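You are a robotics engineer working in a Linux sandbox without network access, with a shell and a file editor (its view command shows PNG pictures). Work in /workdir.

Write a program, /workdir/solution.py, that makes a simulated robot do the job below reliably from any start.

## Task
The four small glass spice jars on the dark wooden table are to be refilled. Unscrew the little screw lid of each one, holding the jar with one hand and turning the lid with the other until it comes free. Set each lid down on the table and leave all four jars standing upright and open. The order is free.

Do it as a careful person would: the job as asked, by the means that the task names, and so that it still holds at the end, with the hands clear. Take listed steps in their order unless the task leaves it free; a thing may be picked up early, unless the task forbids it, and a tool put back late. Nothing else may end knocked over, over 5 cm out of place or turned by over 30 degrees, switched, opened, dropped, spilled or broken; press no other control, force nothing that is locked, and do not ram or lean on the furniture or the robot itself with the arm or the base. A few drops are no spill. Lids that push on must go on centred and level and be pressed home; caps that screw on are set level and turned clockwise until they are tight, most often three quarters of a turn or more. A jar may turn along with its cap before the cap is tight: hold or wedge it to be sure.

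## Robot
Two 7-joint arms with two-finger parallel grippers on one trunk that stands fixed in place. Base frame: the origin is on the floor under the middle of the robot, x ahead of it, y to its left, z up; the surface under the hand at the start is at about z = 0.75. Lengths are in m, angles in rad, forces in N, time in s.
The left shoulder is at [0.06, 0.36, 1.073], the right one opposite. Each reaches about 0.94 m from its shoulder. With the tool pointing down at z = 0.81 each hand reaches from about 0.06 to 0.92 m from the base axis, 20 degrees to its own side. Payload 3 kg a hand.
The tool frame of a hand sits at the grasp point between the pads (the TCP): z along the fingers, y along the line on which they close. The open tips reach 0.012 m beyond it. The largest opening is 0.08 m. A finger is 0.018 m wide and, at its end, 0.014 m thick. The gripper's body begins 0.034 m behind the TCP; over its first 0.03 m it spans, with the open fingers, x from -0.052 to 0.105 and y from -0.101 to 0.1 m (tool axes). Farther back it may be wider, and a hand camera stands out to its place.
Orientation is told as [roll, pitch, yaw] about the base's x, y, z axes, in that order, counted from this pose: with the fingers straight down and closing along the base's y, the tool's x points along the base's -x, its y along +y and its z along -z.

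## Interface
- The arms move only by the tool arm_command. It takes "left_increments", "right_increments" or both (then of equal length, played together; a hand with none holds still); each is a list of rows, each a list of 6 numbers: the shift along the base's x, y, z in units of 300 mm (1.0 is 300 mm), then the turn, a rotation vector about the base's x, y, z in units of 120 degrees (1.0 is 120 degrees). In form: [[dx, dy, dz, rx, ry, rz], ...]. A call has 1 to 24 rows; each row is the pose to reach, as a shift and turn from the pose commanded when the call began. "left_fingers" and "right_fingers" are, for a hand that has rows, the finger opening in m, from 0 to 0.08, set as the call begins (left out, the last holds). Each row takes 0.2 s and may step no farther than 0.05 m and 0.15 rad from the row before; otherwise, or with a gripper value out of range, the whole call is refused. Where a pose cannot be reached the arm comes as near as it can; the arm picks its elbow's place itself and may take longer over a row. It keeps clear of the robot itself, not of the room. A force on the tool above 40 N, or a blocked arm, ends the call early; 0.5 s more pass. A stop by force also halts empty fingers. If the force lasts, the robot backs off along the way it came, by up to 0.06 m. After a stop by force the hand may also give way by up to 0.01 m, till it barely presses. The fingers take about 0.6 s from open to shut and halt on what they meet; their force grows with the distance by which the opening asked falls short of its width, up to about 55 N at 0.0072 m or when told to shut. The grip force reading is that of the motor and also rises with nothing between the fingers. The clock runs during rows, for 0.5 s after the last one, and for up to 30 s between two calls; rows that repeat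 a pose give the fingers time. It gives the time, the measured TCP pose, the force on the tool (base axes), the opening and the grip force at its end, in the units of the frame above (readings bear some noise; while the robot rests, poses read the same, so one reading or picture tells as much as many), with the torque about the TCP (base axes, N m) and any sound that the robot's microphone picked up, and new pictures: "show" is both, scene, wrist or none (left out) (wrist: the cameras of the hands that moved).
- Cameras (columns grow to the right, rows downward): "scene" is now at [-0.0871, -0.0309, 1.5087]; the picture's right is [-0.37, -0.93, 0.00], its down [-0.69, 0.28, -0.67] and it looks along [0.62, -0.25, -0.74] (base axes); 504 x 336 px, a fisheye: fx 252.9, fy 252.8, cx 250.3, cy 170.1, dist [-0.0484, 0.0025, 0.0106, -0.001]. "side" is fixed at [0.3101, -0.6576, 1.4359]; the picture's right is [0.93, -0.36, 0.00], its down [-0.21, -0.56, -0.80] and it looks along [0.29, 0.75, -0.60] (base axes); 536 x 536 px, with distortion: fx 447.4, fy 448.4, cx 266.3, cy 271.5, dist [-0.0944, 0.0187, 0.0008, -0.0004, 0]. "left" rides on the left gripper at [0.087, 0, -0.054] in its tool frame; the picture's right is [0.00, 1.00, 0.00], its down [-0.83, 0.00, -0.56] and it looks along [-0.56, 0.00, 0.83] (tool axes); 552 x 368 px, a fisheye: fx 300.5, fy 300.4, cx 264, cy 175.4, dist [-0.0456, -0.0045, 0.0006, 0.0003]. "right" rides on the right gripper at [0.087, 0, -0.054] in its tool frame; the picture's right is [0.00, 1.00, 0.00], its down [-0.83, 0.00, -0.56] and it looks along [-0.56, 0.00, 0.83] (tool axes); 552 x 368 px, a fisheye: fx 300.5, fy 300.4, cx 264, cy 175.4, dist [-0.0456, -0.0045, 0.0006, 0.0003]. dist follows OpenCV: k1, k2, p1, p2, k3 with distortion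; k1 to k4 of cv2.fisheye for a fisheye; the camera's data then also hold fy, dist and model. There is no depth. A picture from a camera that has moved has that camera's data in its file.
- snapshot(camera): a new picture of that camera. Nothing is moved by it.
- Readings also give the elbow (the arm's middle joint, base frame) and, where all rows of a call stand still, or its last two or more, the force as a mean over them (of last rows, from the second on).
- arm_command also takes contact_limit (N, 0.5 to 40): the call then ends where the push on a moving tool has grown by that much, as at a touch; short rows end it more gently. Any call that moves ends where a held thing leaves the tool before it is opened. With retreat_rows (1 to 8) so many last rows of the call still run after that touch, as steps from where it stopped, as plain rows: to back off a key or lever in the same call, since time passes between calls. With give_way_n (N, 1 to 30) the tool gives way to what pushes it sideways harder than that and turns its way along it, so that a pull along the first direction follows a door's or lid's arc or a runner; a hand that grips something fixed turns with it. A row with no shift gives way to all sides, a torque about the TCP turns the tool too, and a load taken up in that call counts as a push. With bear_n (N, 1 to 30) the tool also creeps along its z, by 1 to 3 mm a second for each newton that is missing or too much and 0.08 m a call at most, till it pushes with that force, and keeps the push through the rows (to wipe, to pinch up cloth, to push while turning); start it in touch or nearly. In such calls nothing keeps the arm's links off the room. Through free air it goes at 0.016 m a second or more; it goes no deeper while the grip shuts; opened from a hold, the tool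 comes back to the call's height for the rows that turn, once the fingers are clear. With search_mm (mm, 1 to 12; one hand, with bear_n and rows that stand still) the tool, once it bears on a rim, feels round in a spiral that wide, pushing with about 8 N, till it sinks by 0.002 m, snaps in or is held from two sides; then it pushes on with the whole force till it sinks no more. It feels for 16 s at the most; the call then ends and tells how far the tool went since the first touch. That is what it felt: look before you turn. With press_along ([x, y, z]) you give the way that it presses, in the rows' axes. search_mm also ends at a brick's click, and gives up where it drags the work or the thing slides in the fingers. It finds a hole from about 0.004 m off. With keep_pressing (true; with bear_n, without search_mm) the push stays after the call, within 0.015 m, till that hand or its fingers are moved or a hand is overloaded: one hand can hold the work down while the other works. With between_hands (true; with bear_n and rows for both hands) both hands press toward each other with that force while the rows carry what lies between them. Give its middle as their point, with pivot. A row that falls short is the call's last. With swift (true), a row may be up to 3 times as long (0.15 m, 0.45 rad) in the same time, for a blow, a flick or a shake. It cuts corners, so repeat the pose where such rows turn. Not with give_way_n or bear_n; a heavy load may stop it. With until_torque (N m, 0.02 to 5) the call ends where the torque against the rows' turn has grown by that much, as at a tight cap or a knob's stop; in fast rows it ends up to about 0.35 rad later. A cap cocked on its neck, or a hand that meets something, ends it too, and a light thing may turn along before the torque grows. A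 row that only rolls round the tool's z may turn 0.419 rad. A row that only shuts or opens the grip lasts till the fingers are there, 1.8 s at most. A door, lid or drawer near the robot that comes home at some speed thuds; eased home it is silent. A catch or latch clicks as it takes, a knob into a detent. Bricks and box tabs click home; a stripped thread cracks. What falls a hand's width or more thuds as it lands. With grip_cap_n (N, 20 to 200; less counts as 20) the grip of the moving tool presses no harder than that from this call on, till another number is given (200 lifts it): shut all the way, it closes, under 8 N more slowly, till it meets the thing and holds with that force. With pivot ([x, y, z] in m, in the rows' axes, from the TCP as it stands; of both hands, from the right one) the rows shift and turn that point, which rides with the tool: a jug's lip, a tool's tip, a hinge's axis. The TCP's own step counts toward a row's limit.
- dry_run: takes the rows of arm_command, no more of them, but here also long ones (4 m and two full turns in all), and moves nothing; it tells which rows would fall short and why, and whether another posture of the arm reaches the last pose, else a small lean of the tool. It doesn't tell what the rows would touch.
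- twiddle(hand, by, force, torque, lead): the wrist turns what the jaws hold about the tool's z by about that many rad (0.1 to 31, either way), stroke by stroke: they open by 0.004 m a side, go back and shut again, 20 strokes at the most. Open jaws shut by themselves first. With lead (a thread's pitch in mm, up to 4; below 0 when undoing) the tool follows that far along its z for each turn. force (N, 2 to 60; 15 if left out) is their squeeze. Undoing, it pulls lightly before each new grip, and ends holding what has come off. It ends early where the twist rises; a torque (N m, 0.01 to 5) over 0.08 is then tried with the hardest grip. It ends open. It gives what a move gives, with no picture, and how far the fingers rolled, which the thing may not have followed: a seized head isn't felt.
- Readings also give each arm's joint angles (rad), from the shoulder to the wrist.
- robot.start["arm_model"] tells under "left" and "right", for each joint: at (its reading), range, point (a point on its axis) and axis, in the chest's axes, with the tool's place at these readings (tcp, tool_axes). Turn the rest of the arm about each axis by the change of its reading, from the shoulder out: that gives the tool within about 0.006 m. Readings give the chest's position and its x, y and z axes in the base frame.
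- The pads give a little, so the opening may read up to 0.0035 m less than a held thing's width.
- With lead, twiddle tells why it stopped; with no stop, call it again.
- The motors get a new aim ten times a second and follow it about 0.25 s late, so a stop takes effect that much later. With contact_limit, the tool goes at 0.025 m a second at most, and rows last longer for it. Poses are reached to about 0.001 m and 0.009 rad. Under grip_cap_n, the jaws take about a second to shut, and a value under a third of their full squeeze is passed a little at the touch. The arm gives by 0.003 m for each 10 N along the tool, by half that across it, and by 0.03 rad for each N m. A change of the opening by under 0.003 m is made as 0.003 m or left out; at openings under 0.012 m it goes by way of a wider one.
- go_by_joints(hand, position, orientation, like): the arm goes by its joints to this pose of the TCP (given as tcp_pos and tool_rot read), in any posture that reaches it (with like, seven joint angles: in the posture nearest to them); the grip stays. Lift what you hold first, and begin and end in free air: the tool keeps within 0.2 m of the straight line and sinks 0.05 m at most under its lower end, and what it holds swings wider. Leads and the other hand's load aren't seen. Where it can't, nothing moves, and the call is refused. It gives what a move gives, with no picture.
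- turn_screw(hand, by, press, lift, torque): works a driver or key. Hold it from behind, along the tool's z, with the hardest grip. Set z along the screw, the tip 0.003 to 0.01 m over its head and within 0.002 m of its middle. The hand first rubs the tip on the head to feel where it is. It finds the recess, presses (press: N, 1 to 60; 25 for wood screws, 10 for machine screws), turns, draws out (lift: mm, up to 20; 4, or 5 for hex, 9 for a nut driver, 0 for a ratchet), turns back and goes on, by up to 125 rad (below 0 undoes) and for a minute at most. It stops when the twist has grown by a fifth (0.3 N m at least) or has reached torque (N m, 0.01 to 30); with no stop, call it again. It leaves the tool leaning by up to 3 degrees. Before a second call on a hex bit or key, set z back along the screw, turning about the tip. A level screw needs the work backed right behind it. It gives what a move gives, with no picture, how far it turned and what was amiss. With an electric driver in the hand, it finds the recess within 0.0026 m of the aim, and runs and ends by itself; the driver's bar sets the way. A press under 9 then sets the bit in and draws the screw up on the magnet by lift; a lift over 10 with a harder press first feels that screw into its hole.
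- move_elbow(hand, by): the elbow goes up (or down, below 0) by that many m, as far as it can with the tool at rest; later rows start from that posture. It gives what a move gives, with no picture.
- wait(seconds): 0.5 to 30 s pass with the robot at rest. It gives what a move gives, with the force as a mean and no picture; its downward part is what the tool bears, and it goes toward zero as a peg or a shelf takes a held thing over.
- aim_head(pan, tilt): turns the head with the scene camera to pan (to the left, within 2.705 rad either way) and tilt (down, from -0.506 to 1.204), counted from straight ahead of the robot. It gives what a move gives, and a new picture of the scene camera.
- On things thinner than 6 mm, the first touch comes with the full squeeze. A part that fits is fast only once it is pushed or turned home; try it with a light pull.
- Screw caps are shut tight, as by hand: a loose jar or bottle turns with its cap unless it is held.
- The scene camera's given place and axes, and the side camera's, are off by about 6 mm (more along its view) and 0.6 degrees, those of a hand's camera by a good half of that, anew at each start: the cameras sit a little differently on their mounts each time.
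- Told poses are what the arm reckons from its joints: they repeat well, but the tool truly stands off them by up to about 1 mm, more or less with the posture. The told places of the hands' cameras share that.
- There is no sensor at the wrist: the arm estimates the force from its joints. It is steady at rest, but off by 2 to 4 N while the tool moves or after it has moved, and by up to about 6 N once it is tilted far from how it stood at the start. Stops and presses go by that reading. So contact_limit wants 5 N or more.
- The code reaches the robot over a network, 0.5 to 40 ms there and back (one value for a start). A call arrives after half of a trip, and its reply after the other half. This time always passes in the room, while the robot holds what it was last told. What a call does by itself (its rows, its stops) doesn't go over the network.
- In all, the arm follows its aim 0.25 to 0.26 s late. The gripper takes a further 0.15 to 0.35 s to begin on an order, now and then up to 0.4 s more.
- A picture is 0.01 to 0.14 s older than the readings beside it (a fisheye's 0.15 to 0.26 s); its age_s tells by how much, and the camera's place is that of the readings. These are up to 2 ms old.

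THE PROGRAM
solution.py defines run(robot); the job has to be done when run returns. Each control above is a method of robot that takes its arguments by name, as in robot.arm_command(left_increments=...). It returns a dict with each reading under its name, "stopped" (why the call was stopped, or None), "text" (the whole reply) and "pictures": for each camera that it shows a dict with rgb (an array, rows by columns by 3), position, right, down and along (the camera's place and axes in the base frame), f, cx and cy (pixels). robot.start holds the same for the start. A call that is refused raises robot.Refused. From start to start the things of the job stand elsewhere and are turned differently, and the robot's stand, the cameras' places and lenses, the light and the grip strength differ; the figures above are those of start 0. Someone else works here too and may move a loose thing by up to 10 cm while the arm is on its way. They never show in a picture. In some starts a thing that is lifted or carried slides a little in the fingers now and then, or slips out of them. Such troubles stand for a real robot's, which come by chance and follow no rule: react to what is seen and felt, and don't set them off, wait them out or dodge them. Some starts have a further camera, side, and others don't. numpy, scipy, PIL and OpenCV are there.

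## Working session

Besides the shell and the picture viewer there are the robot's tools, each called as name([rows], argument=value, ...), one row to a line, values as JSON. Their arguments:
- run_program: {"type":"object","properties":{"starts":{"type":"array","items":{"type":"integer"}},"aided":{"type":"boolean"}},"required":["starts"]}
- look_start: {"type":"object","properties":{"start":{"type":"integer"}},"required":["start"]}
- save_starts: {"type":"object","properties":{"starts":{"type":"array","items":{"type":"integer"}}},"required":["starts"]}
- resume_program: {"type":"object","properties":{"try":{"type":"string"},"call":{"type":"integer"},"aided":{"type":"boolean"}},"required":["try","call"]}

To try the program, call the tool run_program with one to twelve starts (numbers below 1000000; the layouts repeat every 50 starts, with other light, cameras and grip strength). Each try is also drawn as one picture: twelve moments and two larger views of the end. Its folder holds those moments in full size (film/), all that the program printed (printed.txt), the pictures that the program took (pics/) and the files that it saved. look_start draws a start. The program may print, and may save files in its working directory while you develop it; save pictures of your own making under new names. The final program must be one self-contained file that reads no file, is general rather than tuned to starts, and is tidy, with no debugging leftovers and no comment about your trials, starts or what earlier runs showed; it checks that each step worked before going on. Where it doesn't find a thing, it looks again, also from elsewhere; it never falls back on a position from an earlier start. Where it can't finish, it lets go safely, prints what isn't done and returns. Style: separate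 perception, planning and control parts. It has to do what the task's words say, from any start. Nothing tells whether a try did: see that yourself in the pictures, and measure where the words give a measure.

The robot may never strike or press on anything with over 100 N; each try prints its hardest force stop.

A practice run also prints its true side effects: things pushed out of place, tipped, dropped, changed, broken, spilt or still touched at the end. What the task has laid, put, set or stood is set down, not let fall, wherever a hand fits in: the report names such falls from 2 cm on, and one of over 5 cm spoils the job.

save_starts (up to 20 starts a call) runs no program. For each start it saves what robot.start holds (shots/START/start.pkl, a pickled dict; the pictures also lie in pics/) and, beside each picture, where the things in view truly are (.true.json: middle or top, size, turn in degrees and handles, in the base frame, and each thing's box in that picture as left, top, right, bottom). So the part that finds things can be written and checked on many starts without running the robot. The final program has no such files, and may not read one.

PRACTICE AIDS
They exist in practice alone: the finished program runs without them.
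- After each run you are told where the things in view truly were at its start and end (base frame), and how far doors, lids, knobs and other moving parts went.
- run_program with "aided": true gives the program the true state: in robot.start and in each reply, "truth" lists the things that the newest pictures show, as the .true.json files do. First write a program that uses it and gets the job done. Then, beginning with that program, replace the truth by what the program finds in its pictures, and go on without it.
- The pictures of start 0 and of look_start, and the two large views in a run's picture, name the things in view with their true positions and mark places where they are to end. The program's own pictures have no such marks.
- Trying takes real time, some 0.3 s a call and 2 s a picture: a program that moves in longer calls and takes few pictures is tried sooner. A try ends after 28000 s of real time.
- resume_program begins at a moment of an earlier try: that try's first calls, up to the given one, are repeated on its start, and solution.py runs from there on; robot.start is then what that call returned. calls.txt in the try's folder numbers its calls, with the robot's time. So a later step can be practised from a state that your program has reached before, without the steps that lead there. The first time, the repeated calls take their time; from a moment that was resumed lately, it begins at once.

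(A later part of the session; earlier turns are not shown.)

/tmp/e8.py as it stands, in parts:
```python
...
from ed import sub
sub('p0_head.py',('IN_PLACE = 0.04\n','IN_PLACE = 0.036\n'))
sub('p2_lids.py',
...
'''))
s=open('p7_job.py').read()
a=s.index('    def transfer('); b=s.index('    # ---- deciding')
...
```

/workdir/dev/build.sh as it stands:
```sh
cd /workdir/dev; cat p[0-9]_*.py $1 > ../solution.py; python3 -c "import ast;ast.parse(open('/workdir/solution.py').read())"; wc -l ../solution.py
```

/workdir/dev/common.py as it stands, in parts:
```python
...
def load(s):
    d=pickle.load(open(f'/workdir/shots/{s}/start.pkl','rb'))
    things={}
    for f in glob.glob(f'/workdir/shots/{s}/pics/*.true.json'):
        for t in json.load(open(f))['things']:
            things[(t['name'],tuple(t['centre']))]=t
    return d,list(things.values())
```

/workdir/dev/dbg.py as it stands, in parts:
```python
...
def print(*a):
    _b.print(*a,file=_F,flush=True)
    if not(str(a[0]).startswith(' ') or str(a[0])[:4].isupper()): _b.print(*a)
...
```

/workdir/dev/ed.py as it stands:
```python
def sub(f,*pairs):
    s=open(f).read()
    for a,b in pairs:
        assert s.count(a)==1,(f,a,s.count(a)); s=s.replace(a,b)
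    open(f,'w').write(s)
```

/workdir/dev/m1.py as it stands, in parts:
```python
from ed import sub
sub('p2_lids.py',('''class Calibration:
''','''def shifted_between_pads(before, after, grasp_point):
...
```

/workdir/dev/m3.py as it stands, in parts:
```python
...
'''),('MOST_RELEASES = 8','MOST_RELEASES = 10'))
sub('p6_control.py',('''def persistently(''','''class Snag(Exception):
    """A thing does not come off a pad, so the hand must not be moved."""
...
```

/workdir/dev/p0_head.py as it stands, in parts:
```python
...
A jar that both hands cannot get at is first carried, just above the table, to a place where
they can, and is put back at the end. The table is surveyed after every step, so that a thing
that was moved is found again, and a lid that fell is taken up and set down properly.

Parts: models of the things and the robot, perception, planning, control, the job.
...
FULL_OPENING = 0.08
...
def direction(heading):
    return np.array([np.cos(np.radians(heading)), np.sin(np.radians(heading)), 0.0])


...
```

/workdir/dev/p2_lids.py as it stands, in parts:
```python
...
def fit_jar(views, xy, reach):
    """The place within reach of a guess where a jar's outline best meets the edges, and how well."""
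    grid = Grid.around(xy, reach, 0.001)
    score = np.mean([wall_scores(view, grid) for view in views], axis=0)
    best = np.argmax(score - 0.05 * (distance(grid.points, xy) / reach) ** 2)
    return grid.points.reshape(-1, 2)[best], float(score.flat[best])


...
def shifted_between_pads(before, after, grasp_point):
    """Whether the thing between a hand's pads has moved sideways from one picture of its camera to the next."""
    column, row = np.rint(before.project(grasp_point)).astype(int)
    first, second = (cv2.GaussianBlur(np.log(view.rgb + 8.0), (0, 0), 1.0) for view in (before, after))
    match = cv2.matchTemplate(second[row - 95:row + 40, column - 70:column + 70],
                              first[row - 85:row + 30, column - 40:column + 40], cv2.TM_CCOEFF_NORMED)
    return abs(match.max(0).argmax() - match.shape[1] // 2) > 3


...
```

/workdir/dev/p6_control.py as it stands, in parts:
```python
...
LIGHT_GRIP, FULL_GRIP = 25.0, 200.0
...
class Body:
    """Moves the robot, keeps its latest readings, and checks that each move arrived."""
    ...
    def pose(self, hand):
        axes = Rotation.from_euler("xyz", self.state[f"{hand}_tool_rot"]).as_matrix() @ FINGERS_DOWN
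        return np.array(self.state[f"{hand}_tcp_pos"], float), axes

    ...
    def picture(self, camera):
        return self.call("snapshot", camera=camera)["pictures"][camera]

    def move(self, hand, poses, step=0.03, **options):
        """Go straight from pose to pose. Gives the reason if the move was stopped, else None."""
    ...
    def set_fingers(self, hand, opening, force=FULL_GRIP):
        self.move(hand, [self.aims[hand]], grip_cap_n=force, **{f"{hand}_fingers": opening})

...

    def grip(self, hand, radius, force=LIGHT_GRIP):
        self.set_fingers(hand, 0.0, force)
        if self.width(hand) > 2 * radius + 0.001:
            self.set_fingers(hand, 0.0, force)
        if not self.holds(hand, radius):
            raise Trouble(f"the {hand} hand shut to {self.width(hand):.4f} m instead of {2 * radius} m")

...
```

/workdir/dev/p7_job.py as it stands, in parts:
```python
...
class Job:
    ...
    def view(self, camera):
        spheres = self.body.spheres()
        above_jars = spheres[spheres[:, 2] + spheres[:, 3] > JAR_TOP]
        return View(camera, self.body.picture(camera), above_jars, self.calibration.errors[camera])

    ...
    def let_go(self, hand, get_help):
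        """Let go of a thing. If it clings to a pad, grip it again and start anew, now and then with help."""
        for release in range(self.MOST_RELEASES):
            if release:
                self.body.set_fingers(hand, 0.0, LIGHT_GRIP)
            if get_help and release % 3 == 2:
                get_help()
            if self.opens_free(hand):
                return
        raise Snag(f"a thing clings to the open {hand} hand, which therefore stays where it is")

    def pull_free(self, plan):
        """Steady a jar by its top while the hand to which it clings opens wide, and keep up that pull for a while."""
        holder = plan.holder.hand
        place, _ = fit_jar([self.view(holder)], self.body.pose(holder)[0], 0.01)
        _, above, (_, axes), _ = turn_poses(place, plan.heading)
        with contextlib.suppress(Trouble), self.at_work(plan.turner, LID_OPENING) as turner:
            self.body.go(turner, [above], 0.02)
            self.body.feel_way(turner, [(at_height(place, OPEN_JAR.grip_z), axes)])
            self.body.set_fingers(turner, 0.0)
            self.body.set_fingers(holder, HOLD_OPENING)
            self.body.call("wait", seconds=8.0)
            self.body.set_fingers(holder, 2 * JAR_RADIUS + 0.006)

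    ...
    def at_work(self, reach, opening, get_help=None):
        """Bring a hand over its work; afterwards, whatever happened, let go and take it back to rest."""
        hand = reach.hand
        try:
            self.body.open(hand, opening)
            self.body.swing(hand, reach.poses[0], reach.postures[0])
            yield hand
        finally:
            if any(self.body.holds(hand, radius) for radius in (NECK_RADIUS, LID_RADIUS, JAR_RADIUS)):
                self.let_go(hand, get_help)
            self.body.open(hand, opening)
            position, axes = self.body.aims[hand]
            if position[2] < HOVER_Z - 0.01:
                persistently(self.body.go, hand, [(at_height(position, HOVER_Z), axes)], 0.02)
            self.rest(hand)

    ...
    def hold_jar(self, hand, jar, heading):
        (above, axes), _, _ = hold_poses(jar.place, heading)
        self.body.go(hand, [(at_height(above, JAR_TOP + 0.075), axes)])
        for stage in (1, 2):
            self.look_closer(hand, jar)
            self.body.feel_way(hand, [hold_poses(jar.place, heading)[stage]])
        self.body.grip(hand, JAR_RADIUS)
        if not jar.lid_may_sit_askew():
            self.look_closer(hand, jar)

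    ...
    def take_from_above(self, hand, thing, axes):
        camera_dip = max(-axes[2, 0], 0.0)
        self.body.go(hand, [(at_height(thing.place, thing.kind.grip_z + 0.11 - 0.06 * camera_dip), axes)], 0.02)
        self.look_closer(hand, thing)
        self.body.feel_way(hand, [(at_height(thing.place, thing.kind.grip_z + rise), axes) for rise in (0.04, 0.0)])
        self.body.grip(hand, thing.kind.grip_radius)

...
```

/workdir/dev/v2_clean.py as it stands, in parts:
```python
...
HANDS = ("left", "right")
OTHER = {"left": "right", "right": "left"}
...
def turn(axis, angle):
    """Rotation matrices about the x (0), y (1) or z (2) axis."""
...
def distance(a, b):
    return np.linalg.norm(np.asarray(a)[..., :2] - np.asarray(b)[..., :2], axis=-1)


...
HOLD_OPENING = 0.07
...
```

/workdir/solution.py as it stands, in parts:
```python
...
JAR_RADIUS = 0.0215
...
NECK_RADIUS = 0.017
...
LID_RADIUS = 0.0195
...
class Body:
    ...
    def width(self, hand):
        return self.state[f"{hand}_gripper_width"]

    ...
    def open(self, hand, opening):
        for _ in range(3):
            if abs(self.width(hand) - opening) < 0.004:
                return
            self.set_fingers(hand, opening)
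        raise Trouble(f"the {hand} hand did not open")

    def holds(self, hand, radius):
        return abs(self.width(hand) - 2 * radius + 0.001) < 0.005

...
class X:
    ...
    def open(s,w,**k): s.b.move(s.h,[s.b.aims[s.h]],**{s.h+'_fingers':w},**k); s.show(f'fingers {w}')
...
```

resume_program(try="033_start520", call=228, aided=true)

```text
start 520: the program ran to its end; ended at 342 s after 44 calls; force stops 0; side effects: none; picture: runs/048_start520/film.png
truly, at the start (base frame, m): spice jar middle [0.353, 0.042, 0.8], turned 37.0 degrees; spice jar middle [0.401, 0.18, 0.8], turned -45.0 degrees; spice jar middle [0.623, 0.147, 0.8], turned 21.0 degrees; spice jar middle [0.503, -0.093, 0.8], turned 178.0 degrees; pumpkin middle [0.532, 0.479, 0.837], turned -96.0 degrees; lid middle [0.503, -0.093, 0.844], turned 178.0 degrees; lid middle [0.623, 0.147, 0.844], turned 21.0 degrees; lid middle [0.401, 0.18, 0.844], turned -45.0 degrees; walnut middle [0.819, -0.136, 0.771], turned 174.0 degrees; walnut middle [0.828, -0.054, 0.772], turned -103.0 degrees; walnut middle [0.826, -0.184, 0.771], turned 24.0 degrees; lid middle [0.353, 0.042, 0.844], turned 37.0 degrees; quince middle [0.869, 0.392, 0.797], turned -60.0 degrees; walnut middle [0.859, -0.11, 0.771], turned 23.0 degrees; quince middle [0.859, 0.298, 0.797], turned -162.0 degrees; walnut middle [0.853, -0.015, 0.771], turned -84.0 degrees
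truly, at the end (base frame, m): spice jar middle [0.353, 0.041, 0.8], turned 38.0 degrees; spice jar middle [0.399, 0.182, 0.8], turned -54.0 degrees; spice jar middle [0.623, 0.147, 0.8], turned 21.0 degrees; spice jar middle [0.503, -0.093, 0.8], turned 178.0 degrees; lid middle [0.477, 0.18, 0.759], turned -83.0 degrees; lid middle [0.623, 0.147, 0.844], turned 21.0 degrees; lid middle [0.48, 0.038, 0.759], turned -40.0 degrees; lid middle [0.503, -0.093, 0.844], turned 178.0 degrees; pumpkin middle [0.532, 0.479, 0.837], turned -96.0 degrees
start        hand [0.0, 0.0, 0.0] F [-0.8, 1.3, 1.0] w 0.0416 jar [([1.0, 1.0, -1.0], 2, -47.0)]
right False  hand [-0.2, -0.1, -0.1] F [-2.2, 1.7, 0.1] w 0.0596 jar [([1.0, -8.0, -6.0], 2, -57.0)]
right False  hand [-0.3, -0.0, -0.4] F [-2.3, 1.9, 0.2] w 0.0603 jar [([1.0, -8.0, -6.0], 2, -57.0)]
help         hand [-0.1, -0.2, -0.8] F [-2.1, 1.8, 0.9] w 0.0425 jar [([-0.0, 1.0, -3.0], 2, -52.0)]
fit [0. 3. 7.] 0.875824511051178
left True    hand [-0.8, -0.2, -0.6] F [-1.2, 0.8, 0.9] w 0.0484 jar [([-0.0, -1.0, -3.0], 0, -54.0)]
helped       hand [-0.8, -0.1, -0.6] F [-2.3, 0.8, 0.9] w 0.0484 jar [([-0.0, -1.0, -3.0], 0, -54.0)]
right True   hand [-0.8, -0.1, -0.5] F [-2.2, 0.8, 0.7] w 0.0605 jar [([-0.0, -1.0, -3.0], 0, -54.0)]
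fingers 0.07 hand [-0.8, -0.1, -0.6] F [-2.2, 0.6, 0.8] w 0.0704 jar [([-0.0, -1.0, -3.0], 0, -54.0)]
to 150,0,0   hand [149.2, -0.2, -1.0] F [-2.0, 0.9, 1.4] w 0.0704 jar [([-0.0, -1.0, -3.0], 0, -54.0)]
```

```bash
cd /workdir/dev; cat > m4.py <<'EOF'
from ed import sub
sub('p7_job.py',('''        place, _ = fit_jar([self.view(holder)], self.body.pose(holder)[0], 0.01)
''','''        place = self.body.pose(holder)[0] - 0.003 * direction(plan.heading)
'''),('''self.body.set_fingers(holder, HOLD_OPENING)''','''self.body.set_fingers(holder, FULL_OPENING)'''),('seconds=8.0','seconds=10.0'))
sub('p0_head.py',('''they can, and is put back at the end. The table is surveyed after every step, so that a thing
that was moved is found again, and a lid that fell is taken up and set down properly.
''','''they can, and is put back at the end. A hand leaves only once its camera shows that what it
held stays behind. The table is surveyed after every step, so that a thing that was moved is
found again, and a lid that fell is taken up and set down properly.
'''))
EOF
PYTHONPATH=. python3 m4.py; sh build.sh e8.py
```

```text
1674 ../solution.py
```

resume_program(try="039_start307", call=433, aided=true)

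```text
start 307: the program ran to its end; ended at 530 s after 43 calls; force stops 0; side effects: none; picture: runs/049_start307/film.png
truly, at the start (base frame, m): spice jar middle [0.494, -0.224, 0.8], turned 105.0 degrees; spice jar middle [0.36, -0.099, 0.8], turned -22.0 degrees; spice jar middle [0.523, 0.164, 0.8], turned -139.0 degrees; spice jar middle [0.673, -0.088, 0.8], turned 169.0 degrees; lid middle [0.523, 0.164, 0.844], turned -139.0 degrees; lid middle [0.494, -0.224, 0.844], turned 105.0 degrees; lid middle [0.673, -0.088, 0.844], turned 169.0 degrees; quince middle [0.825, 0.292, 0.795], turned -172.0 degrees; lid middle [0.36, -0.099, 0.844], turned -22.0 degrees; pumpkin middle [0.476, 0.528, 0.837], turned -89.0 degrees; quince middle [0.822, 0.388, 0.797], turned -155.0 degrees; walnut middle [0.854, 0.077, 0.771], turned -77.0 degrees; walnut middle [0.835, 0.035, 0.772], turned -96.0 degrees; walnut middle [0.897, 0.122, 0.772], turned 70.0 degrees; quince middle [0.918, 0.293, 0.797], turned -20.0 degrees; walnut middle [0.876, 0.033, 0.771], turned -169.0 degrees
truly, at the end (base frame, m): spice jar middle [0.494, -0.224, 0.8], turned 105.0 degrees; spice jar middle [0.361, -0.093, 0.8], turned -17.0 degrees; spice jar middle [0.523, 0.164, 0.8], turned -139.0 degrees; spice jar middle [0.673, -0.088, 0.8], turned 169.0 degrees; lid middle [0.494, -0.224, 0.844], turned 105.0 degrees; lid middle [0.541, -0.159, 0.759], turned -23.0 degrees; lid middle [0.523, 0.164, 0.844], turned -139.0 degrees; lid middle [0.673, -0.088, 0.844], turned 169.0 degrees
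start        hand [0.0, 0.0, 0.0] F [1.1, -0.6, 3.6] w 0.0416 jar [([-0.0, -0.0, -2.0], 2, -10.0)]
left False   hand [-0.1, -0.0, -0.1] F [0.3, 0.1, -0.3] w 0.0595 jar [([-0.0, -8.0, -6.0], 2, -20.0)]
left False   hand [-0.2, -0.1, -0.3] F [0.5, -0.1, -0.6] w 0.0606 jar [([-0.0, -9.0, -6.0], 2, -20.0)]
help         hand [-0.1, -0.1, -0.3] F [0.1, -0.5, -0.3] w 0.0426 jar [([-0.0, -0.0, -6.0], 2, -19.0)]
right True   hand [-0.1, -0.2, -0.3] F [0.5, -0.6, -2.0] w 0.0486 jar [([-0.0, -1.0, -5.0], 0, -17.0)]
helped       hand [-0.1, -0.2, -0.1] F [0.5, 0.6, -1.4] w 0.0486 jar [([-0.0, -1.0, -5.0], 0, -17.0)]
left True    hand [-0.1, -0.2, -0.2] F [0.6, 0.6, -1.5] w 0.0606 jar [([-0.0, -1.0, -5.0], 0, -17.0)]
fingers 0.07 hand [-0.1, -0.2, -0.2] F [0.6, 0.6, -1.5] w 0.0696 jar [([-0.0, -1.0, -5.0], 0, -17.0)]
to 150,0,0   hand [149.1, 1.2, 0.3] F [0.7, 0.0, -2.5] w 0.0696 jar [([-0.0, -1.0, -5.0], 0, -17.0)]
```

resume_program(try="026_start520", call=138, aided=true)

```text
start 520: the program ran to its end; ended at 232 s after 20 calls; force stops 0; side effects: none; picture: runs/050_start520/film.png
truly, at the start (base frame, m): spice jar middle [0.353, 0.042, 0.8], turned 37.0 degrees; spice jar middle [0.401, 0.18, 0.8], turned -45.0 degrees; spice jar middle [0.623, 0.147, 0.8], turned 21.0 degrees; spice jar middle [0.503, -0.093, 0.8], turned 178.0 degrees; pumpkin middle [0.532, 0.479, 0.837], turned -96.0 degrees; lid middle [0.503, -0.093, 0.844], turned 178.0 degrees; lid middle [0.623, 0.147, 0.844], turned 21.0 degrees; lid middle [0.401, 0.18, 0.844], turned -45.0 degrees; walnut middle [0.819, -0.136, 0.771], turned 174.0 degrees; walnut middle [0.828, -0.054, 0.772], turned -103.0 degrees; walnut middle [0.826, -0.184, 0.771], turned 24.0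 degrees; lid middle [0.353, 0.042, 0.844], turned 37.0 degrees; quince middle [0.869, 0.392, 0.797], turned -60.0 degrees; walnut middle [0.859, -0.11, 0.771], turned 23.0 degrees; quince middle [0.859, 0.298, 0.797], turned -162.0 degrees; walnut middle [0.853, -0.015, 0.771], turned -84.0 degrees
truly, at the end (base frame, m): spice jar middle [0.353, 0.041, 0.8], turned 38.0 degrees; spice jar middle [0.396, 0.186, 0.8], turned -51.0 degrees; spice jar middle [0.623, 0.147, 0.8], turned 21.0 degrees; spice jar middle [0.503, -0.093, 0.8], turned 178.0 degrees; lid middle [0.477, 0.18, 0.759], turned -83.0 degrees; lid middle [0.623, 0.147, 0.844], turned 21.0 degrees; lid middle [0.48, 0.038, 0.759], turned -40.0 degrees; lid middle [0.503, -0.093, 0.844], turned 178.0 degrees; pumpkin middle [0.532, 0.479, 0.837], turned -96.0 degrees
start        hand [0.0, 0.0, 0.0] F [-2.6, 1.3, 1.5] w 0.0416 jar [([0.0, -0.0, 0.0], 2, -46.0)]
right False  hand [-0.1, -0.0, 0.0] F [-2.1, 1.7, 0.3] w 0.0596 jar [([-0.0, -8.0, -3.0], 2, -54.0)]
right True   hand [0.2, -0.3, -0.0] F [-2.0, 2.1, 0.2] w 0.0612 jar [([-0.0, -5.0, -5.0], 0, -51.0)]
fingers 0.07 hand [0.2, -0.3, -0.1] F [-1.9, 2.2, 0.5] w 0.0702 jar [([-0.0, -5.0, -5.0], 0, -51.0)]
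to 150,0,0   hand [150.1, -0.1, -0.2] F [-0.8, 1.1, 0.6] w 0.0702 jar [([-0.0, -5.0, -5.0], 0, -51.0)]
```

```bash
cd /workdir/dev; cat > m5.py <<'EOF'
from ed import sub
sub('p7_job.py',('''            if get_help and release % 3 == 2:
''','''            if self.body.width(hand) < 2 * NECK_RADIUS - 0.006:
                return
            if get_help and release % 3 == 2:
'''),('''            if any(self.body.holds(hand, radius) for radius in (NECK_RADIUS, LID_RADIUS, JAR_RADIUS)):
''','''            if self.body.width(hand) < 2 * JAR_RADIUS + 0.004:
'''),('"""Let go of a thing. If it clings','"""Let go of whatever is held. If it clings'))
sub('p2_lids.py',('''    match = cv2.matchTemplate(second[row - 95:row + 40, column - 70:column + 70],
                              first[row - 85:row + 30, column - 40:column + 40], cv2.TM_CCOEFF_NORMED)
    return abs(match.max(0).argmax() - match.shape[1] // 2) > 3
''','''    misfit = 1 - cv2.matchTemplate(second[row - 95:row + 40, column - 70:column + 70],
                                   first[row - 85:row + 30, column - 40:column + 40], cv2.TM_CCOEFF_NORMED).max(0)
    in_place = np.abs(np.arange(len(misfit)) - len(misfit) // 2) <= 3
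    return bool(misfit[in_place].min() > 1.25 * misfit[~in_place].min())
'''))
EOF
PYTHONPATH=. python3 m5.py; sh build.sh
cat > cl3.py <<'EOF'
import sys,glob,pickle,numpy as np,cv2
sys.path.insert(0,'/workdir')
from solution import *
def ratio(a,b,row=299,column=264):
    first, second = (cv2.GaussianBlur(np.log(np.float32(v) + 8.0), (0, 0), 1.0) for v in (a,b))
    m = 1 - cv2.matchTemplate(second[row - 95:row + 40, column - 70:column + 70],first[row - 85:row + 30, column - 40:column + 40], cv2.TM_CCOEFF_NORMED).max(0)
    i=np.abs(np.arange(len(m))-len(m)//2)<=3
    return round(float(m[i].min()/m[~i].min()),2)
for d in ('031','032','034','035','036','044'):
    d=glob.glob('/workdir/runs/'+d+'*')[0]
    lines=[l for l in open(d+'/printed.txt') if ' hand ' in l]
    fs=sorted(glob.glob(d+'/pics/*.png'))[-len(lines):]
    print(d[-12:],[(lines[i-1].split('jar')[1].split(',')[1]+'>'+lines[i].split('jar')[1].split(',')[1],ratio(cv2.imread(fs[i-1]),cv2.imread(fs[i]))) for i in range(1,len(lines)) if lines[i].startswith('fingers 0.05') and lines[i-1].startswith('fingers 0.04')])
r=[]
for d in sorted(glob.glob('/workdir/runs/040*')):
    L=pickle.load(open(d+'/log.pkl','rb'))
    for a,b in zip(L,L[1:]):
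        (ca,pa),(cb,pb)=list(a['pictures'].items())[0],list(b['pictures'].items())[0]
        if ca==cb and ca!='scene' and 0.005<b['state'][ca+'_gripper_width']-a['state'][ca+'_gripper_width']<0.009 and b['state']['time']-a['state']['time']<2:
            r.append(ratio(pa['rgb'],pb['rgb']))
print(sorted(r))
EOF
python3 cl3.py; awk 'length>120' ../solution.py; python3 -m pyflakes ../solution.py 2>&1 | head; rm -rf ../__pycache__; md5sum ../solution.py; cp ../solution.py v3_clean.py
```

```text
1637 ../solution.py
031_start520 [(' -2.0> -5.0', 4.68), (' -1.0> -1.0', 0.39), (' -0.0> -0.0', 0.07), (' -0.0> -0.0', 0.08)]
032_start307 [(' 2.0> 6.0', 1.08), (' 1.0> 1.0', 0.18), (' 0.0> 0.0', 0.09), (' 0.0> 0.0', 0.06)]
034_start520 [(' -2.0> -5.0', 3.67), (' -2.0> -5.0', 2.2), (' 1.0> 1.0', 0.13)]
035_start520 [(' -2.0> -5.0', 3.69)]
036_start520 [(' -2.0> -6.0', 4.8)]
044_start307 [(' -2.0> -6.0', 4.89), (' -1.0> -4.0', 4.08), (' -1.0> -4.0', 5.39), (' -1.0> -5.0', 3.75)]
[0.02, 0.02, 0.02, 0.04, 0.04, 0.04, 0.04, 0.05, 0.05, 0.05, 0.05, 0.05, 0.05, 0.06, 0.06, 0.06, 0.06, 0.06, 0.07, 0.07, 0.08, 0.08, 0.09, 0.09, 0.09, 0.1, 0.12, 0.13, 0.16, 0.16, 0.16, 0.17, 0.17, 0.17, 0.17, 0.2, 0.2, 0.24, 0.24, 0.25, 0.25, 0.26, 0.26, 0.28, 0.32, 0.33, 0.34, 0.36, 0.38, 0.38, 0.4, 0.44, 0.45, 0.45, 0.46, 0.47, 0.49, 0.49, 0.51, 0.57, 0.62, 0.65, 0.66, 0.67, 0.67, 0.74, 0.83, 0.85, 0.97, 0.99, 1.04, 1.1, 1.49, 1.54, 2.04, 2.28]
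python3.13: No module named pyflakes
bd9b5b60ecf29103acbc6cffbf9405e0  ../solution.py
```

```bash
cd /workdir/dev; cat > m6.py <<'EOF'
from ed import sub
sub('p2_lids.py',('''    misfit = 1 - cv2.matchTemplate(second[row - 95:row + 40, column - 70:column + 70],
                                   first[row - 85:row + 30, column - 40:column + 40], cv2.TM_CCOEFF_NORMED).max(0)
    in_place = np.abs(np.arange(len(misfit)) - len(misfit) // 2) <= 3
    return bool(misfit[in_place].min() > 1.25 * misfit[~in_place].min())
''','''    match = cv2.matchTemplate(second[row - 95:row + 40, column - 70:column + 70],
                              first[row - 85:row + 30, column - 40:column + 40], cv2.TM_CCOEFF_NORMED).max(0)
    return abs(match.argmax() - len(match) // 2) > 3
'''))
EOF
PYTHONPATH=. python3 m6.py; sh build.sh; md5sum ../solution.py; cp ../solution.py v3_clean.py; cat ends.py
```

```text
1636 ../solution.py
1c4159ad1844810fc18757041c1c5f31  ../solution.py
import sys,glob
from PIL import Image, ImageDraw
ds=sorted(glob.glob(f'/workdir/runs/{sys.argv[1]}_*'))
if len(sys.argv)>2: ds=[d for d in ds if d.split('start')[-1] in sys.argv[2:]]
w,h=600,340
W=Image.new('RGB',(3*w,h*((len(ds)+2)//3)))
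for i,d in enumerate(ds):
    f=sorted(glob.glob(d+'/pics/*scene.png'),key=lambda f:int(f.split('/')[-1].split('_')[0]))[-1]
    im=Image.open(f).crop((110,96,360,238)).resize((w,h),Image.BICUBIC)
    ImageDraw.Draw(im).text((4,4),d.split('/')[-1],fill='white')
    W.paste(im,((i%3)*w,(i//3)*h))
W.save('/workdir/dev/t.png')
```

run_program(starts=[640,641,642,643,644,645,646,647,648,649,620,630])

```text
start 640: the program ran to its end; ended at 606 s after 392 calls; force stops 0; side effects: none; picture: runs/051_start640/film.png
truly, at the start (base frame, m): spice jar middle [0.439, 0.335, 0.8], turned 122.0 degrees; spice jar middle [0.638, 0.216, 0.8], turned -83.0 degrees; spice jar middle [0.649, 0.067, 0.8], turned 59.0 degrees; spice jar middle [0.555, 0.171, 0.8], turned -177.0 degrees; lid middle [0.649, 0.067, 0.844], turned 59.0 degrees; lid middle [0.439, 0.335, 0.844], turned 122.0 degrees; lid middle [0.555, 0.171, 0.844], turned -177.0 degrees; pumpkin middle [0.525, 0.537, 0.837], turned -86.0 degrees; lid middle [0.638, 0.216, 0.844], turned -83.0 degrees; walnut middle [0.904, 0.06, 0.772], turned -94.0 degrees; walnut middle [0.943, 0.009, 0.771], turned 32.0 degrees; walnut middle [0.922, 0.102, 0.771], turned -75.0 degrees; walnut middle [0.946, 0.059, 0.771], turned -167.0 degrees; walnut middle [0.965, -0.035, 0.771], turned -167.0 degrees; walnut crate middle [0.967, 0.044, 0.785], turned -86.0 degrees
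truly, at the end (base frame, m): spice jar middle [0.439, 0.335, 0.8], turned 123.0 degrees; spice jar middle [0.636, 0.215, 0.8], turned -83.0 degrees; spice jar middle [0.649, 0.067, 0.8], turned 59.0 degrees; spice jar middle [0.555, 0.171, 0.8], turned -176.0 degrees
All four jars stand open, and their lids lie on the table.

start 641: the program ran to its end; ended at 477 s after 321 calls; force stops 0; side effects: none; picture: runs/051_start641/film.png
truly, at the start (base frame, m): spice jar middle [0.429, 0.278, 0.8], turned 7.0 degrees; spice jar middle [0.519, 0.015, 0.8], turned 21.0 degrees; spice jar middle [0.611, 0.202, 0.8], turned 106.0 degrees; spice jar middle [0.492, -0.097, 0.8], turned -162.0 degrees; lid middle [0.492, -0.097, 0.844], turned -162.0 degrees; lid middle [0.429, 0.278, 0.844], turned 7.0 degrees; lid middle [0.519, 0.015, 0.844], turned 21.0 degrees; lid middle [0.611, 0.202, 0.844], turned 106.0 degrees; pumpkin middle [0.528, 0.464, 0.837], turned -92.0 degrees; walnut middle [0.851, -0.133, 0.771], turned 178.0 degrees; walnut middle [0.889, -0.104, 0.771], turned 26.0 degrees
truly, at the end (base frame, m): spice jar middle [0.431, 0.28, 0.8], turned 10.0 degrees; spice jar middle [0.518, 0.015, 0.8], turned 21.0 degrees; spice jar middle [0.611, 0.201, 0.8], turned 106.0 degrees; spice jar middle [0.492, -0.098, 0.8], turned -160.0 degrees
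All four jars stand open, and their lids lie on the table.

start 642: the program ran to its end; ended at 501 s after 330 calls; force stops 0; side effects: none; picture: runs/051_start642/film.png
truly, at the start (base frame, m): spice jar middle [0.567, 0.319, 0.8], turned -152.0 degrees; spice jar middle [0.557, -0.163, 0.8], turned 90.0 degrees; spice jar middle [0.487, -0.005, 0.8], turned -46.0 degrees; spice jar middle [0.714, -0.222, 0.8], turned 102.0 degrees; lid middle [0.567, 0.319, 0.844], turned -152.0 degrees; lid middle [0.557, -0.163, 0.844], turned 90.0 degrees; lid middle [0.487, -0.005, 0.844], turned -46.0 degrees; lid middle [0.714, -0.222, 0.844], turned 102.0 degrees; pumpkin middle [0.556, 0.469, 0.837], turned -94.0 degrees; quince middle [0.882, 0.202, 0.795], turned -177.0 degrees
truly, at the end (base frame, m): spice jar middle [0.567, 0.292, 0.8], turned -145.0 degrees; spice jar middle [0.553, -0.163, 0.8], turned 97.0 degrees; spice jar middle [0.487, -0.005, 0.8], turned -45.0 degrees; spice jar middle [0.714, -0.222, 0.8], turned 103.0 degrees
All four jars stand open, and their lids lie on the table.

start 643: the program ran to its end; ended at 523 s after 340 calls; force stops 0; side effects: none; picture: runs/051_start643/film.png
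truly, at the start (base frame, m): spice jar middle [0.589, -0.214, 0.8], turned -149.0 degrees; spice jar middle [0.498, -0.16, 0.8], turned 10.0 degrees; spice jar middle [0.586, 0.087, 0.8], turned 86.0 degrees; spice jar middle [0.836, -0.289, 0.8], turned -173.0 degrees; lid middle [0.586, 0.087, 0.844], turned 86.0 degrees; lid middle [0.498, -0.16, 0.844], turned 10.0 degrees; lid middle [0.589, -0.214, 0.844], turned -149.0 degrees; pumpkin middle [0.543, 0.43, 0.837], turned -92.0 degrees; lid middle [0.836, -0.289, 0.844], turned -173.0 degrees
truly, at the end (base frame, m): spice jar middle [0.589, -0.216, 0.8], turned -143.0 degrees; spice jar middle [0.498, -0.16, 0.8], turned 10.0 degrees; spice jar middle [0.586, 0.087, 0.8], turned 86.0 degrees; spice jar middle [0.829, -0.305, 0.8], turned -173.0 degrees; pumpkin middle [0.543, 0.43, 0.837], turned -92.0 degrees
All four jars stand open, and their lids lie on the table.

start 644: the program ran to its end; ended at 432 s after 286 calls; force stops 0; side effects: none; picture: runs/051_start644/film.png
truly, at the start (base frame, m): spice jar middle [0.623, -0.229, 0.8], turned -34.0 degrees; spice jar middle [0.438, -0.145, 0.8], turned 5.0 degrees; spice jar middle [0.528, -0.261, 0.8], turned 176.0 degrees; spice jar middle [0.573, -0.139, 0.8], turned -86.0 degrees; lid middle [0.438, -0.145, 0.844], turned 5.0 degrees; lid middle [0.573, -0.139, 0.844], turned -86.0 degrees; lid middle [0.528, -0.261, 0.844], turned 176.0 degrees; lid middle [0.623, -0.229, 0.844], turned -34.0 degrees; walnut middle [0.843, -0.121, 0.772], turned -100.0 degrees
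truly, at the end (base frame, m): spice jar middle [0.622, -0.229, 0.8], turned -22.0 degrees; spice jar middle [0.438, -0.145, 0.8], turned 5.0 degrees; spice jar middle [0.528, -0.261, 0.8], turned 176.0 degrees; spice jar middle [0.572, -0.139, 0.8], turned -86.0 degrees; pumpkin middle [0.521, 0.397, 0.837], turned -93.0 degrees
All four jars stand open, and their lids lie on the table.

start 645: the program ran to its end; ended at 550 s after 368 calls; force stops 0; side effects: none; picture: runs/051_start645/film.png
truly, at the start (base frame, m): spice jar middle [0.41, 0.162, 0.8], turned -117.0 degrees; spice jar middle [0.672, -0.194, 0.8], turned 68.0 degrees; spice jar middle [0.69, -0.121, 0.8], turned 84.0 degrees; spice jar middle [0.8, 0.016, 0.8], turned -130.0 degrees; lid middle [0.41, 0.162, 0.844], turned -117.0 degrees; lid middle [0.672, -0.194, 0.844], turned 68.0 degrees; lid middle [0.8, 0.016, 0.844], turned -130.0 degrees; pumpkin middle [0.54, 0.445, 0.837], turned -89.0 degrees; lid middle [0.69, -0.121, 0.844], turned 84.0 degrees; quince middle [0.888, 0.207, 0.795], turned -172.0 degrees; quince middle [0.885, 0.303, 0.797], turned -156.0 degrees; quince middle [0.885, 0.397, 0.797], turned -54.0 degrees
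truly, at the end (base frame, m): spice jar middle [0.41, 0.159, 0.8], turned -111.0 degrees; spice jar middle [0.674, -0.198, 0.8], turned 78.0 degrees; spice jar middle [0.691, -0.12, 0.8], turned 85.0 degrees; spice jar middle [0.798, 0.016, 0.8], turned -130.0 degrees
All four jars stand open, and their lids lie on the table.

start 646: the program ran to its end; ended at 480 s after 321 calls; force stops 0; side effects: none; picture: runs/051_start646/film.png
truly, at the start (base frame, m): spice jar middle [0.394, -0.063, 0.8], turned -97.0 degrees; spice jar middle [0.572, -0.174, 0.8], turned 84.0 degrees; spice jar middle [0.511, 0.142, 0.8], turned 132.0 degrees; spice jar middle [0.749, -0.028, 0.8], turned -158.0 degrees; lid middle [0.572, -0.174, 0.844], turned 84.0 degrees; lid middle [0.511, 0.142, 0.844], turned 132.0 degrees; lid middle [0.394, -0.063, 0.844], turned -97.0 degrees; lid middle [0.749, -0.028, 0.844], turned -158.0 degrees; quince middle [0.816, 0.3, 0.795], turned -169.0 degrees; quince middle [0.809, 0.396, 0.797], turned -153.0 degrees; pumpkin middle [0.457, 0.522, 0.837], turned -87.0 degrees; quince middle [0.804, 0.49, 0.797], turned -51.0 degrees; walnut middle [0.854, -0.085, 0.771], turned 33.0 degrees; quince middle [0.909, 0.305, 0.797], turned -18.0 degrees; quince crate middle [0.853, 0.446, 0.8], turned -87.0 degrees; walnut middle [0.839, -0.039, 0.771], turned -177.0 degrees
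truly, at the end (base frame, m): spice jar middle [0.394, -0.063, 0.8], turned -95.0 degrees; spice jar middle [0.572, -0.175, 0.8], turned 85.0 degrees; spice jar middle [0.511, 0.142, 0.8], turned 135.0 degrees; spice jar middle [0.744, -0.028, 0.8], turned -155.0 degrees
All four jars stand open, and their lids lie on the table.

start 647: the program ran to its end; ended at 421 s after 279 calls; force stops 0; side effects: none; picture: runs/051_start647/film.png
truly, at the start (base frame, m): spice jar middle [0.477, -0.153, 0.8], turned -172.0 degrees; spice jar middle [0.457, -0.289, 0.8], turned 105.0 degrees; spice jar middle [0.5, 0.039, 0.8], turned 179.0 degrees; spice jar middle [0.657, -0.133, 0.8], turned -160.0 degrees; lid middle [0.457, -0.289, 0.844], turned 105.0 degrees; lid middle [0.5, 0.039, 0.844], turned 179.0 degrees; lid middle [0.477, -0.153, 0.844], turned -172.0 degrees; lid middle [0.657, -0.133, 0.844], turned -160.0 degrees; quince middle [0.853, 0.234, 0.795], turned -173.0 degrees; quince middle [0.852, 0.33, 0.797], turned -157.0 degrees; walnut middle [0.876, 0.018, 0.771], turned -78.0 degrees; walnut middle [0.855, -0.023, 0.772], turned -98.0 degrees; walnut middle [0.92, 0.063, 0.772], turned 68.0 degrees; quince middle [0.945, 0.233, 0.797], turned -21.0 degrees; walnut middle [0.897, -0.026, 0.771], turned -171.0 degrees; pumpkin middle [0.509, 0.478, 0.837], turned -90.0 degrees
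truly, at the end (base frame, m): spice jar middle [0.477, -0.153, 0.8], turned -165.0 degrees; spice jar middle [0.457, -0.29, 0.8], turned 105.0 degrees; spice jar middle [0.499, 0.041, 0.8], turned -175.0 degrees; spice jar middle [0.657, -0.133, 0.8], turned -161.0 degrees
All four jars stand open, and their lids lie on the table.

start 648: the program ran to its end; ended at 416 s after 277 calls; force stops 0; side effects: none; picture: runs/051_start648/film.png
truly, at the start (base frame, m): spice jar middle [0.466, -0.012, 0.8], turned 25.0 degrees; spice jar middle [0.414, -0.199, 0.8], turned -78.0 degrees; spice jar middle [0.643, -0.189, 0.8], turned -131.0 degrees; spice jar middle [0.66, 0.115, 0.8], turned -172.0 degrees; lid middle [0.66, 0.115, 0.844], turned -172.0 degrees; lid middle [0.414, -0.199, 0.844], turned -78.0 degrees; lid middle [0.643, -0.189, 0.844], turned -131.0 degrees; pumpkin middle [0.504, 0.404, 0.837], turned -92.0 degrees; quince middle [0.841, 0.245, 0.797], turned -159.0 degrees; quince middle [0.839, 0.148, 0.795], turned -175.0 degrees; lid middle [0.466, -0.012, 0.844], turned 25.0 degrees; quince middle [0.845, 0.339, 0.797], turned -57.0 degrees; quince crate middle [0.89, 0.29, 0.8], turned -92.0 degrees; quince middle [0.934, 0.241, 0.799], turned 44.0 degrees; quince middle [0.849, 0.436, 0.797], turned 115.0 degrees; quince middle [0.932, 0.144, 0.797], turned -23.0 degrees
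truly, at the end (base frame, m): spice jar middle [0.466, -0.012, 0.8], turned 25.0 degrees; spice jar middle [0.415, -0.2, 0.8], turned -65.0 degrees; spice jar middle [0.643, -0.189, 0.8], turned -133.0 degrees; spice jar middle [0.662, 0.114, 0.8], turned -173.0 degrees; pumpkin middle [0.504, 0.404, 0.837], turned -92.0 degrees
All four jars stand open, and their lids lie on the table.

start 649: the program ran to its end; ended at 428 s after 279 calls; force stops 0; side effects: none; picture: runs/051_start649/film.png
truly, at the start (base frame, m): spice jar middle [0.42, -0.15, 0.8], turned 95.0 degrees; spice jar middle [0.408, -0.25, 0.8], turned 117.0 degrees; spice jar middle [0.485, -0.028, 0.8], turned -119.0 degrees; spice jar middle [0.664, 0.004, 0.8], turned -95.0 degrees; lid middle [0.408, -0.25, 0.844], turned 117.0 degrees; lid middle [0.42, -0.15, 0.844], turned 95.0 degrees; lid middle [0.664, 0.004, 0.844], turned -95.0 degrees; lid middle [0.485, -0.028, 0.844], turned -119.0 degrees; quince middle [0.824, 0.252, 0.795], turned -169.0 degrees; walnut middle [0.864, 0.039, 0.771], turned -74.0 degrees; walnut middle [0.847, -0.004, 0.772], turned -93.0 degrees; walnut middle [0.905, 0.086, 0.772], turned 73.0 degrees; quince middle [0.816, 0.348, 0.797], turned -152.0 degrees; quince middle [0.917, 0.258, 0.797], turned -17.0 degrees; walnut middle [0.889, -0.004, 0.771], turned -166.0 degrees; walnut crate middle [0.91, -0.019, 0.785], turned -86.0 degrees
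truly, at the end (base frame, m): spice jar middle [0.418, -0.149, 0.8], turned 117.0 degrees; spice jar middle [0.409, -0.251, 0.8], turned 125.0 degrees; spice jar middle [0.485, -0.028, 0.8], turned -118.0 degrees; spice jar middle [0.662, 0.003, 0.8], turned -94.0 degrees; pumpkin middle [0.463, 0.469, 0.837], turned -86.0 degrees
All four jars stand open, and their lids lie on the table.

start 620: the program ran to its end; ended at 442 s after 286 calls; force stops 0; side effects: none; picture: runs/051_start620/film.png
truly, at the start (base frame, m): spice jar middle [0.353, 0.042, 0.8], turned 37.0 degrees; spice jar middle [0.402, 0.18, 0.8], turned -45.0 degrees; spice jar middle [0.623, 0.147, 0.8], turned 21.0 degrees; spice jar middle [0.503, -0.093, 0.8], turned 178.0 degrees; lid middle [0.503, -0.093, 0.844], turned 178.0 degrees; lid middle [0.623, 0.147, 0.844], turned 21.0 degrees; pumpkin middle [0.532, 0.479, 0.837], turned -96.0 degrees; lid middle [0.402, 0.18, 0.844], turned -45.0 degrees; lid middle [0.353, 0.042, 0.844], turned 37.0 degrees; walnut middle [0.819, -0.136, 0.771], turned 174.0 degrees; walnut middle [0.828, -0.054, 0.772], turned -103.0 degrees; quince middle [0.859, 0.298, 0.797], turned -162.0 degrees; quince middle [0.85, 0.202, 0.795], turned -179.0 degrees; walnut middle [0.859, -0.11, 0.771], turned 23.0 degrees; quince middle [0.869, 0.392, 0.797], turned -60.0 degrees; walnut middle [0.853, -0.015, 0.771], turned -84.0 degrees
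truly, at the end (base frame, m): spice jar middle [0.349, 0.042, 0.8], turned 70.0 degrees; spice jar middle [0.402, 0.18, 0.8], turned -45.0 degrees; spice jar middle [0.623, 0.147, 0.8], turned 25.0 degrees; spice jar middle [0.504, -0.093, 0.8], turned 176.0 degrees
All four jars stand open, and their lids lie on the table.

start 630: the program ran to its end; ended at 591 s after 389 calls; force stops 0; side effects: none; picture: runs/051_start630/film.png
truly, at the start (base frame, m): spice jar middle [0.505, -0.039, 0.8], turned -62.0 degrees; spice jar middle [0.535, 0.246, 0.8], turned -56.0 degrees; spice jar middle [0.67, 0.29, 0.8], turned 175.0 degrees; spice jar middle [0.732, -0.077, 0.8], turned -173.0 degrees; lid middle [0.505, -0.039, 0.844], turned -62.0 degrees; lid middle [0.535, 0.246, 0.844], turned -56.0 degrees; pumpkin middle [0.48, 0.492, 0.837], turned -91.0 degrees; lid middle [0.67, 0.29, 0.844], turned 175.0 degrees; lid middle [0.732, -0.077, 0.844], turned -173.0 degrees; quince middle [0.82, 0.338, 0.797], turned -158.0 degrees; quince middle [0.822, 0.432, 0.797], turned -56.0 degrees; walnut middle [0.814, -0.098, 0.771], turned 179.0 degrees; walnut middle [0.826, -0.145, 0.771], turned 28.0 degrees; quince middle [0.819, 0.242, 0.795], turned -174.0 degrees; quince middle [0.824, 0.529, 0.797], turned 116.0 degrees; walnut middle [0.817, -0.016, 0.772], turned -99.0 degrees
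truly, at the end (base frame, m): spice jar middle [0.508, -0.037, 0.8], turned -41.0 degrees; spice jar middle [0.535, 0.246, 0.8], turned -45.0 degrees; spice jar middle [0.664, 0.284, 0.8], turned 175.0 degrees; spice jar middle [0.719, -0.076, 0.8], turned -172.0 degrees
All four jars stand open, and their lids lie on the table.
```

```bash
cd /workdir/dev; sed -n 44,60p ../runs/051_start620/calls.txt | tr '\n' ';'; cat > e8.py <<'EOF'

def run(robot):
    b=Body(robot)
    h=min(HANDS,key=lambda h:b.pose(h)[0][2]); o=OTHER[h]; p,a=b.aims[o]
    def show(tag):
        tq=b.state[o+'_ft_torque'][2]; b.picture(h)
        print(tag,[(t['name'][0],t['yaw']) for t in b.state['truth'] if distance(t['centre'],p)<0.03],'Tz',tq,'w',b.width(h),'grip',b.state[h+'_grasp_force'])
    show('start')
    b.grip(o,LID_RADIUS,FULL_GRIP)
    for d in (5,10,20,30,40,50,60,80):
        b.move(o,[(p,turn(2,np.radians(d))@a)]); show(d)
EOF
sh build.sh e8.py
```

```text
44 58.6 s arm_command;45 60.9 s arm_command;46 61.9 s wait;47 62.0 s snapshot;48 63.1 s arm_command;49 66.5 s go_by_joints;50 68.2 s arm_command;51 70.9 s arm_command;52 72.9 s arm_command;53 74.0 s arm_command;54 74.8 s arm_command;55 77.5 s arm_command;56 78.7 s arm_command;57 79.4 s arm_command;58 80.5 s arm_command;59 83.3 s arm_command;60 84.9 s arm_command;1647 ../solution.py
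```

resume_program(try="051_start620", call=54, aided=true)

```text
start 620: the program ran to its end; ended at 84 s after 18 calls; force stops 0; side effects: spice jar is still touched; spice jar/cap is still touched; picture: runs/052_start620/film.png
truly, at the start (base frame, m): spice jar middle [0.353, 0.042, 0.8], turned 37.0 degrees; spice jar middle [0.402, 0.18, 0.8], turned -45.0 degrees; spice jar middle [0.623, 0.147, 0.8], turned 21.0 degrees; spice jar middle [0.503, -0.093, 0.8], turned 178.0 degrees; lid middle [0.503, -0.093, 0.844], turned 178.0 degrees; lid middle [0.623, 0.147, 0.844], turned 21.0 degrees; pumpkin middle [0.532, 0.479, 0.837], turned -96.0 degrees; lid middle [0.402, 0.18, 0.844], turned -45.0 degrees; lid middle [0.353, 0.042, 0.844], turned 37.0 degrees; walnut middle [0.819, -0.136, 0.771], turned 174.0 degrees; walnut middle [0.828, -0.054, 0.772], turned -103.0 degrees; quince middle [0.859, 0.298, 0.797], turned -162.0 degrees; quince middle [0.85, 0.202, 0.795], turned -179.0 degrees; walnut middle [0.859, -0.11, 0.771], turned 23.0 degrees; quince middle [0.869, 0.392, 0.797], turned -60.0 degrees; walnut middle [0.853, -0.015, 0.771], turned -84.0 degrees
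truly, at the end (base frame, m): spice jar middle [0.355, 0.043, 0.8], turned 55.0 degrees; spice jar middle [0.402, 0.18, 0.8], turned -45.0 degrees; spice jar middle [0.623, 0.147, 0.8], turned 21.0 degrees; spice jar middle [0.503, -0.093, 0.8], turned 178.0 degrees; lid middle [0.355, 0.043, 0.845], turned 117.0 degrees; lid middle [0.402, 0.18, 0.844], turned -45.0 degrees; lid middle [0.503, -0.093, 0.844], turned 178.0 degrees; lid middle [0.623, 0.147, 0.844], turned 21.0 degrees
start [('s', 37.0), ('l', 37.0)] Tz 0.01 w 0.0426 grip 21.3
5 [('s', 41.0), ('l', 42.0)] Tz -0.44 w 0.0428 grip 22.6
10 [('s', 47.0), ('l', 47.0)] Tz -0.12 w 0.0426 grip 20.9
20 [('s', 56.0), ('l', 56.0)] Tz -0.55 w 0.0414 grip 21.9
30 [('s', 56.0), ('l', 66.0)] Tz -0.71 w 0.0414 grip 21.4
40 [('s', 56.0), ('l', 77.0)] Tz -0.29 w 0.0414 grip 21.1
50 [('s', 55.0), ('l', 87.0)] Tz 0.01 w 0.0414 grip 21.3
60 [('s', 55.0), ('l', 97.0)] Tz 0.02 w 0.0414 grip 21.5
80 [('s', 55.0), ('l', 117.0)] Tz 0.13 w 0.0414 grip 22.4
```

```bash
cd /workdir/dev; cat > m7.py <<'EOF'
from ed import sub
sub('p7_job.py',('self.body.grip(hand, JAR_RADIUS)','self.body.grip(hand, JAR_RADIUS, FULL_GRIP)'),
('self.body.grip(hand, thing.kind.grip_radius)','self.body.grip(hand, thing.kind.grip_radius, LIGHT_GRIP)'))
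sub('p6_control.py',('def grip(self, hand, radius, force=LIGHT_GRIP)','def grip(self, hand, radius, force)'))
EOF
PYTHONPATH=. python3 m7.py; sh build.sh; md5sum ../solution.py; cp ../solution.py v4_clean.py
```

```text
1636 ../solution.py
8a3c6d756bddd0b6faa8d2b9661e8976  ../solution.py
```

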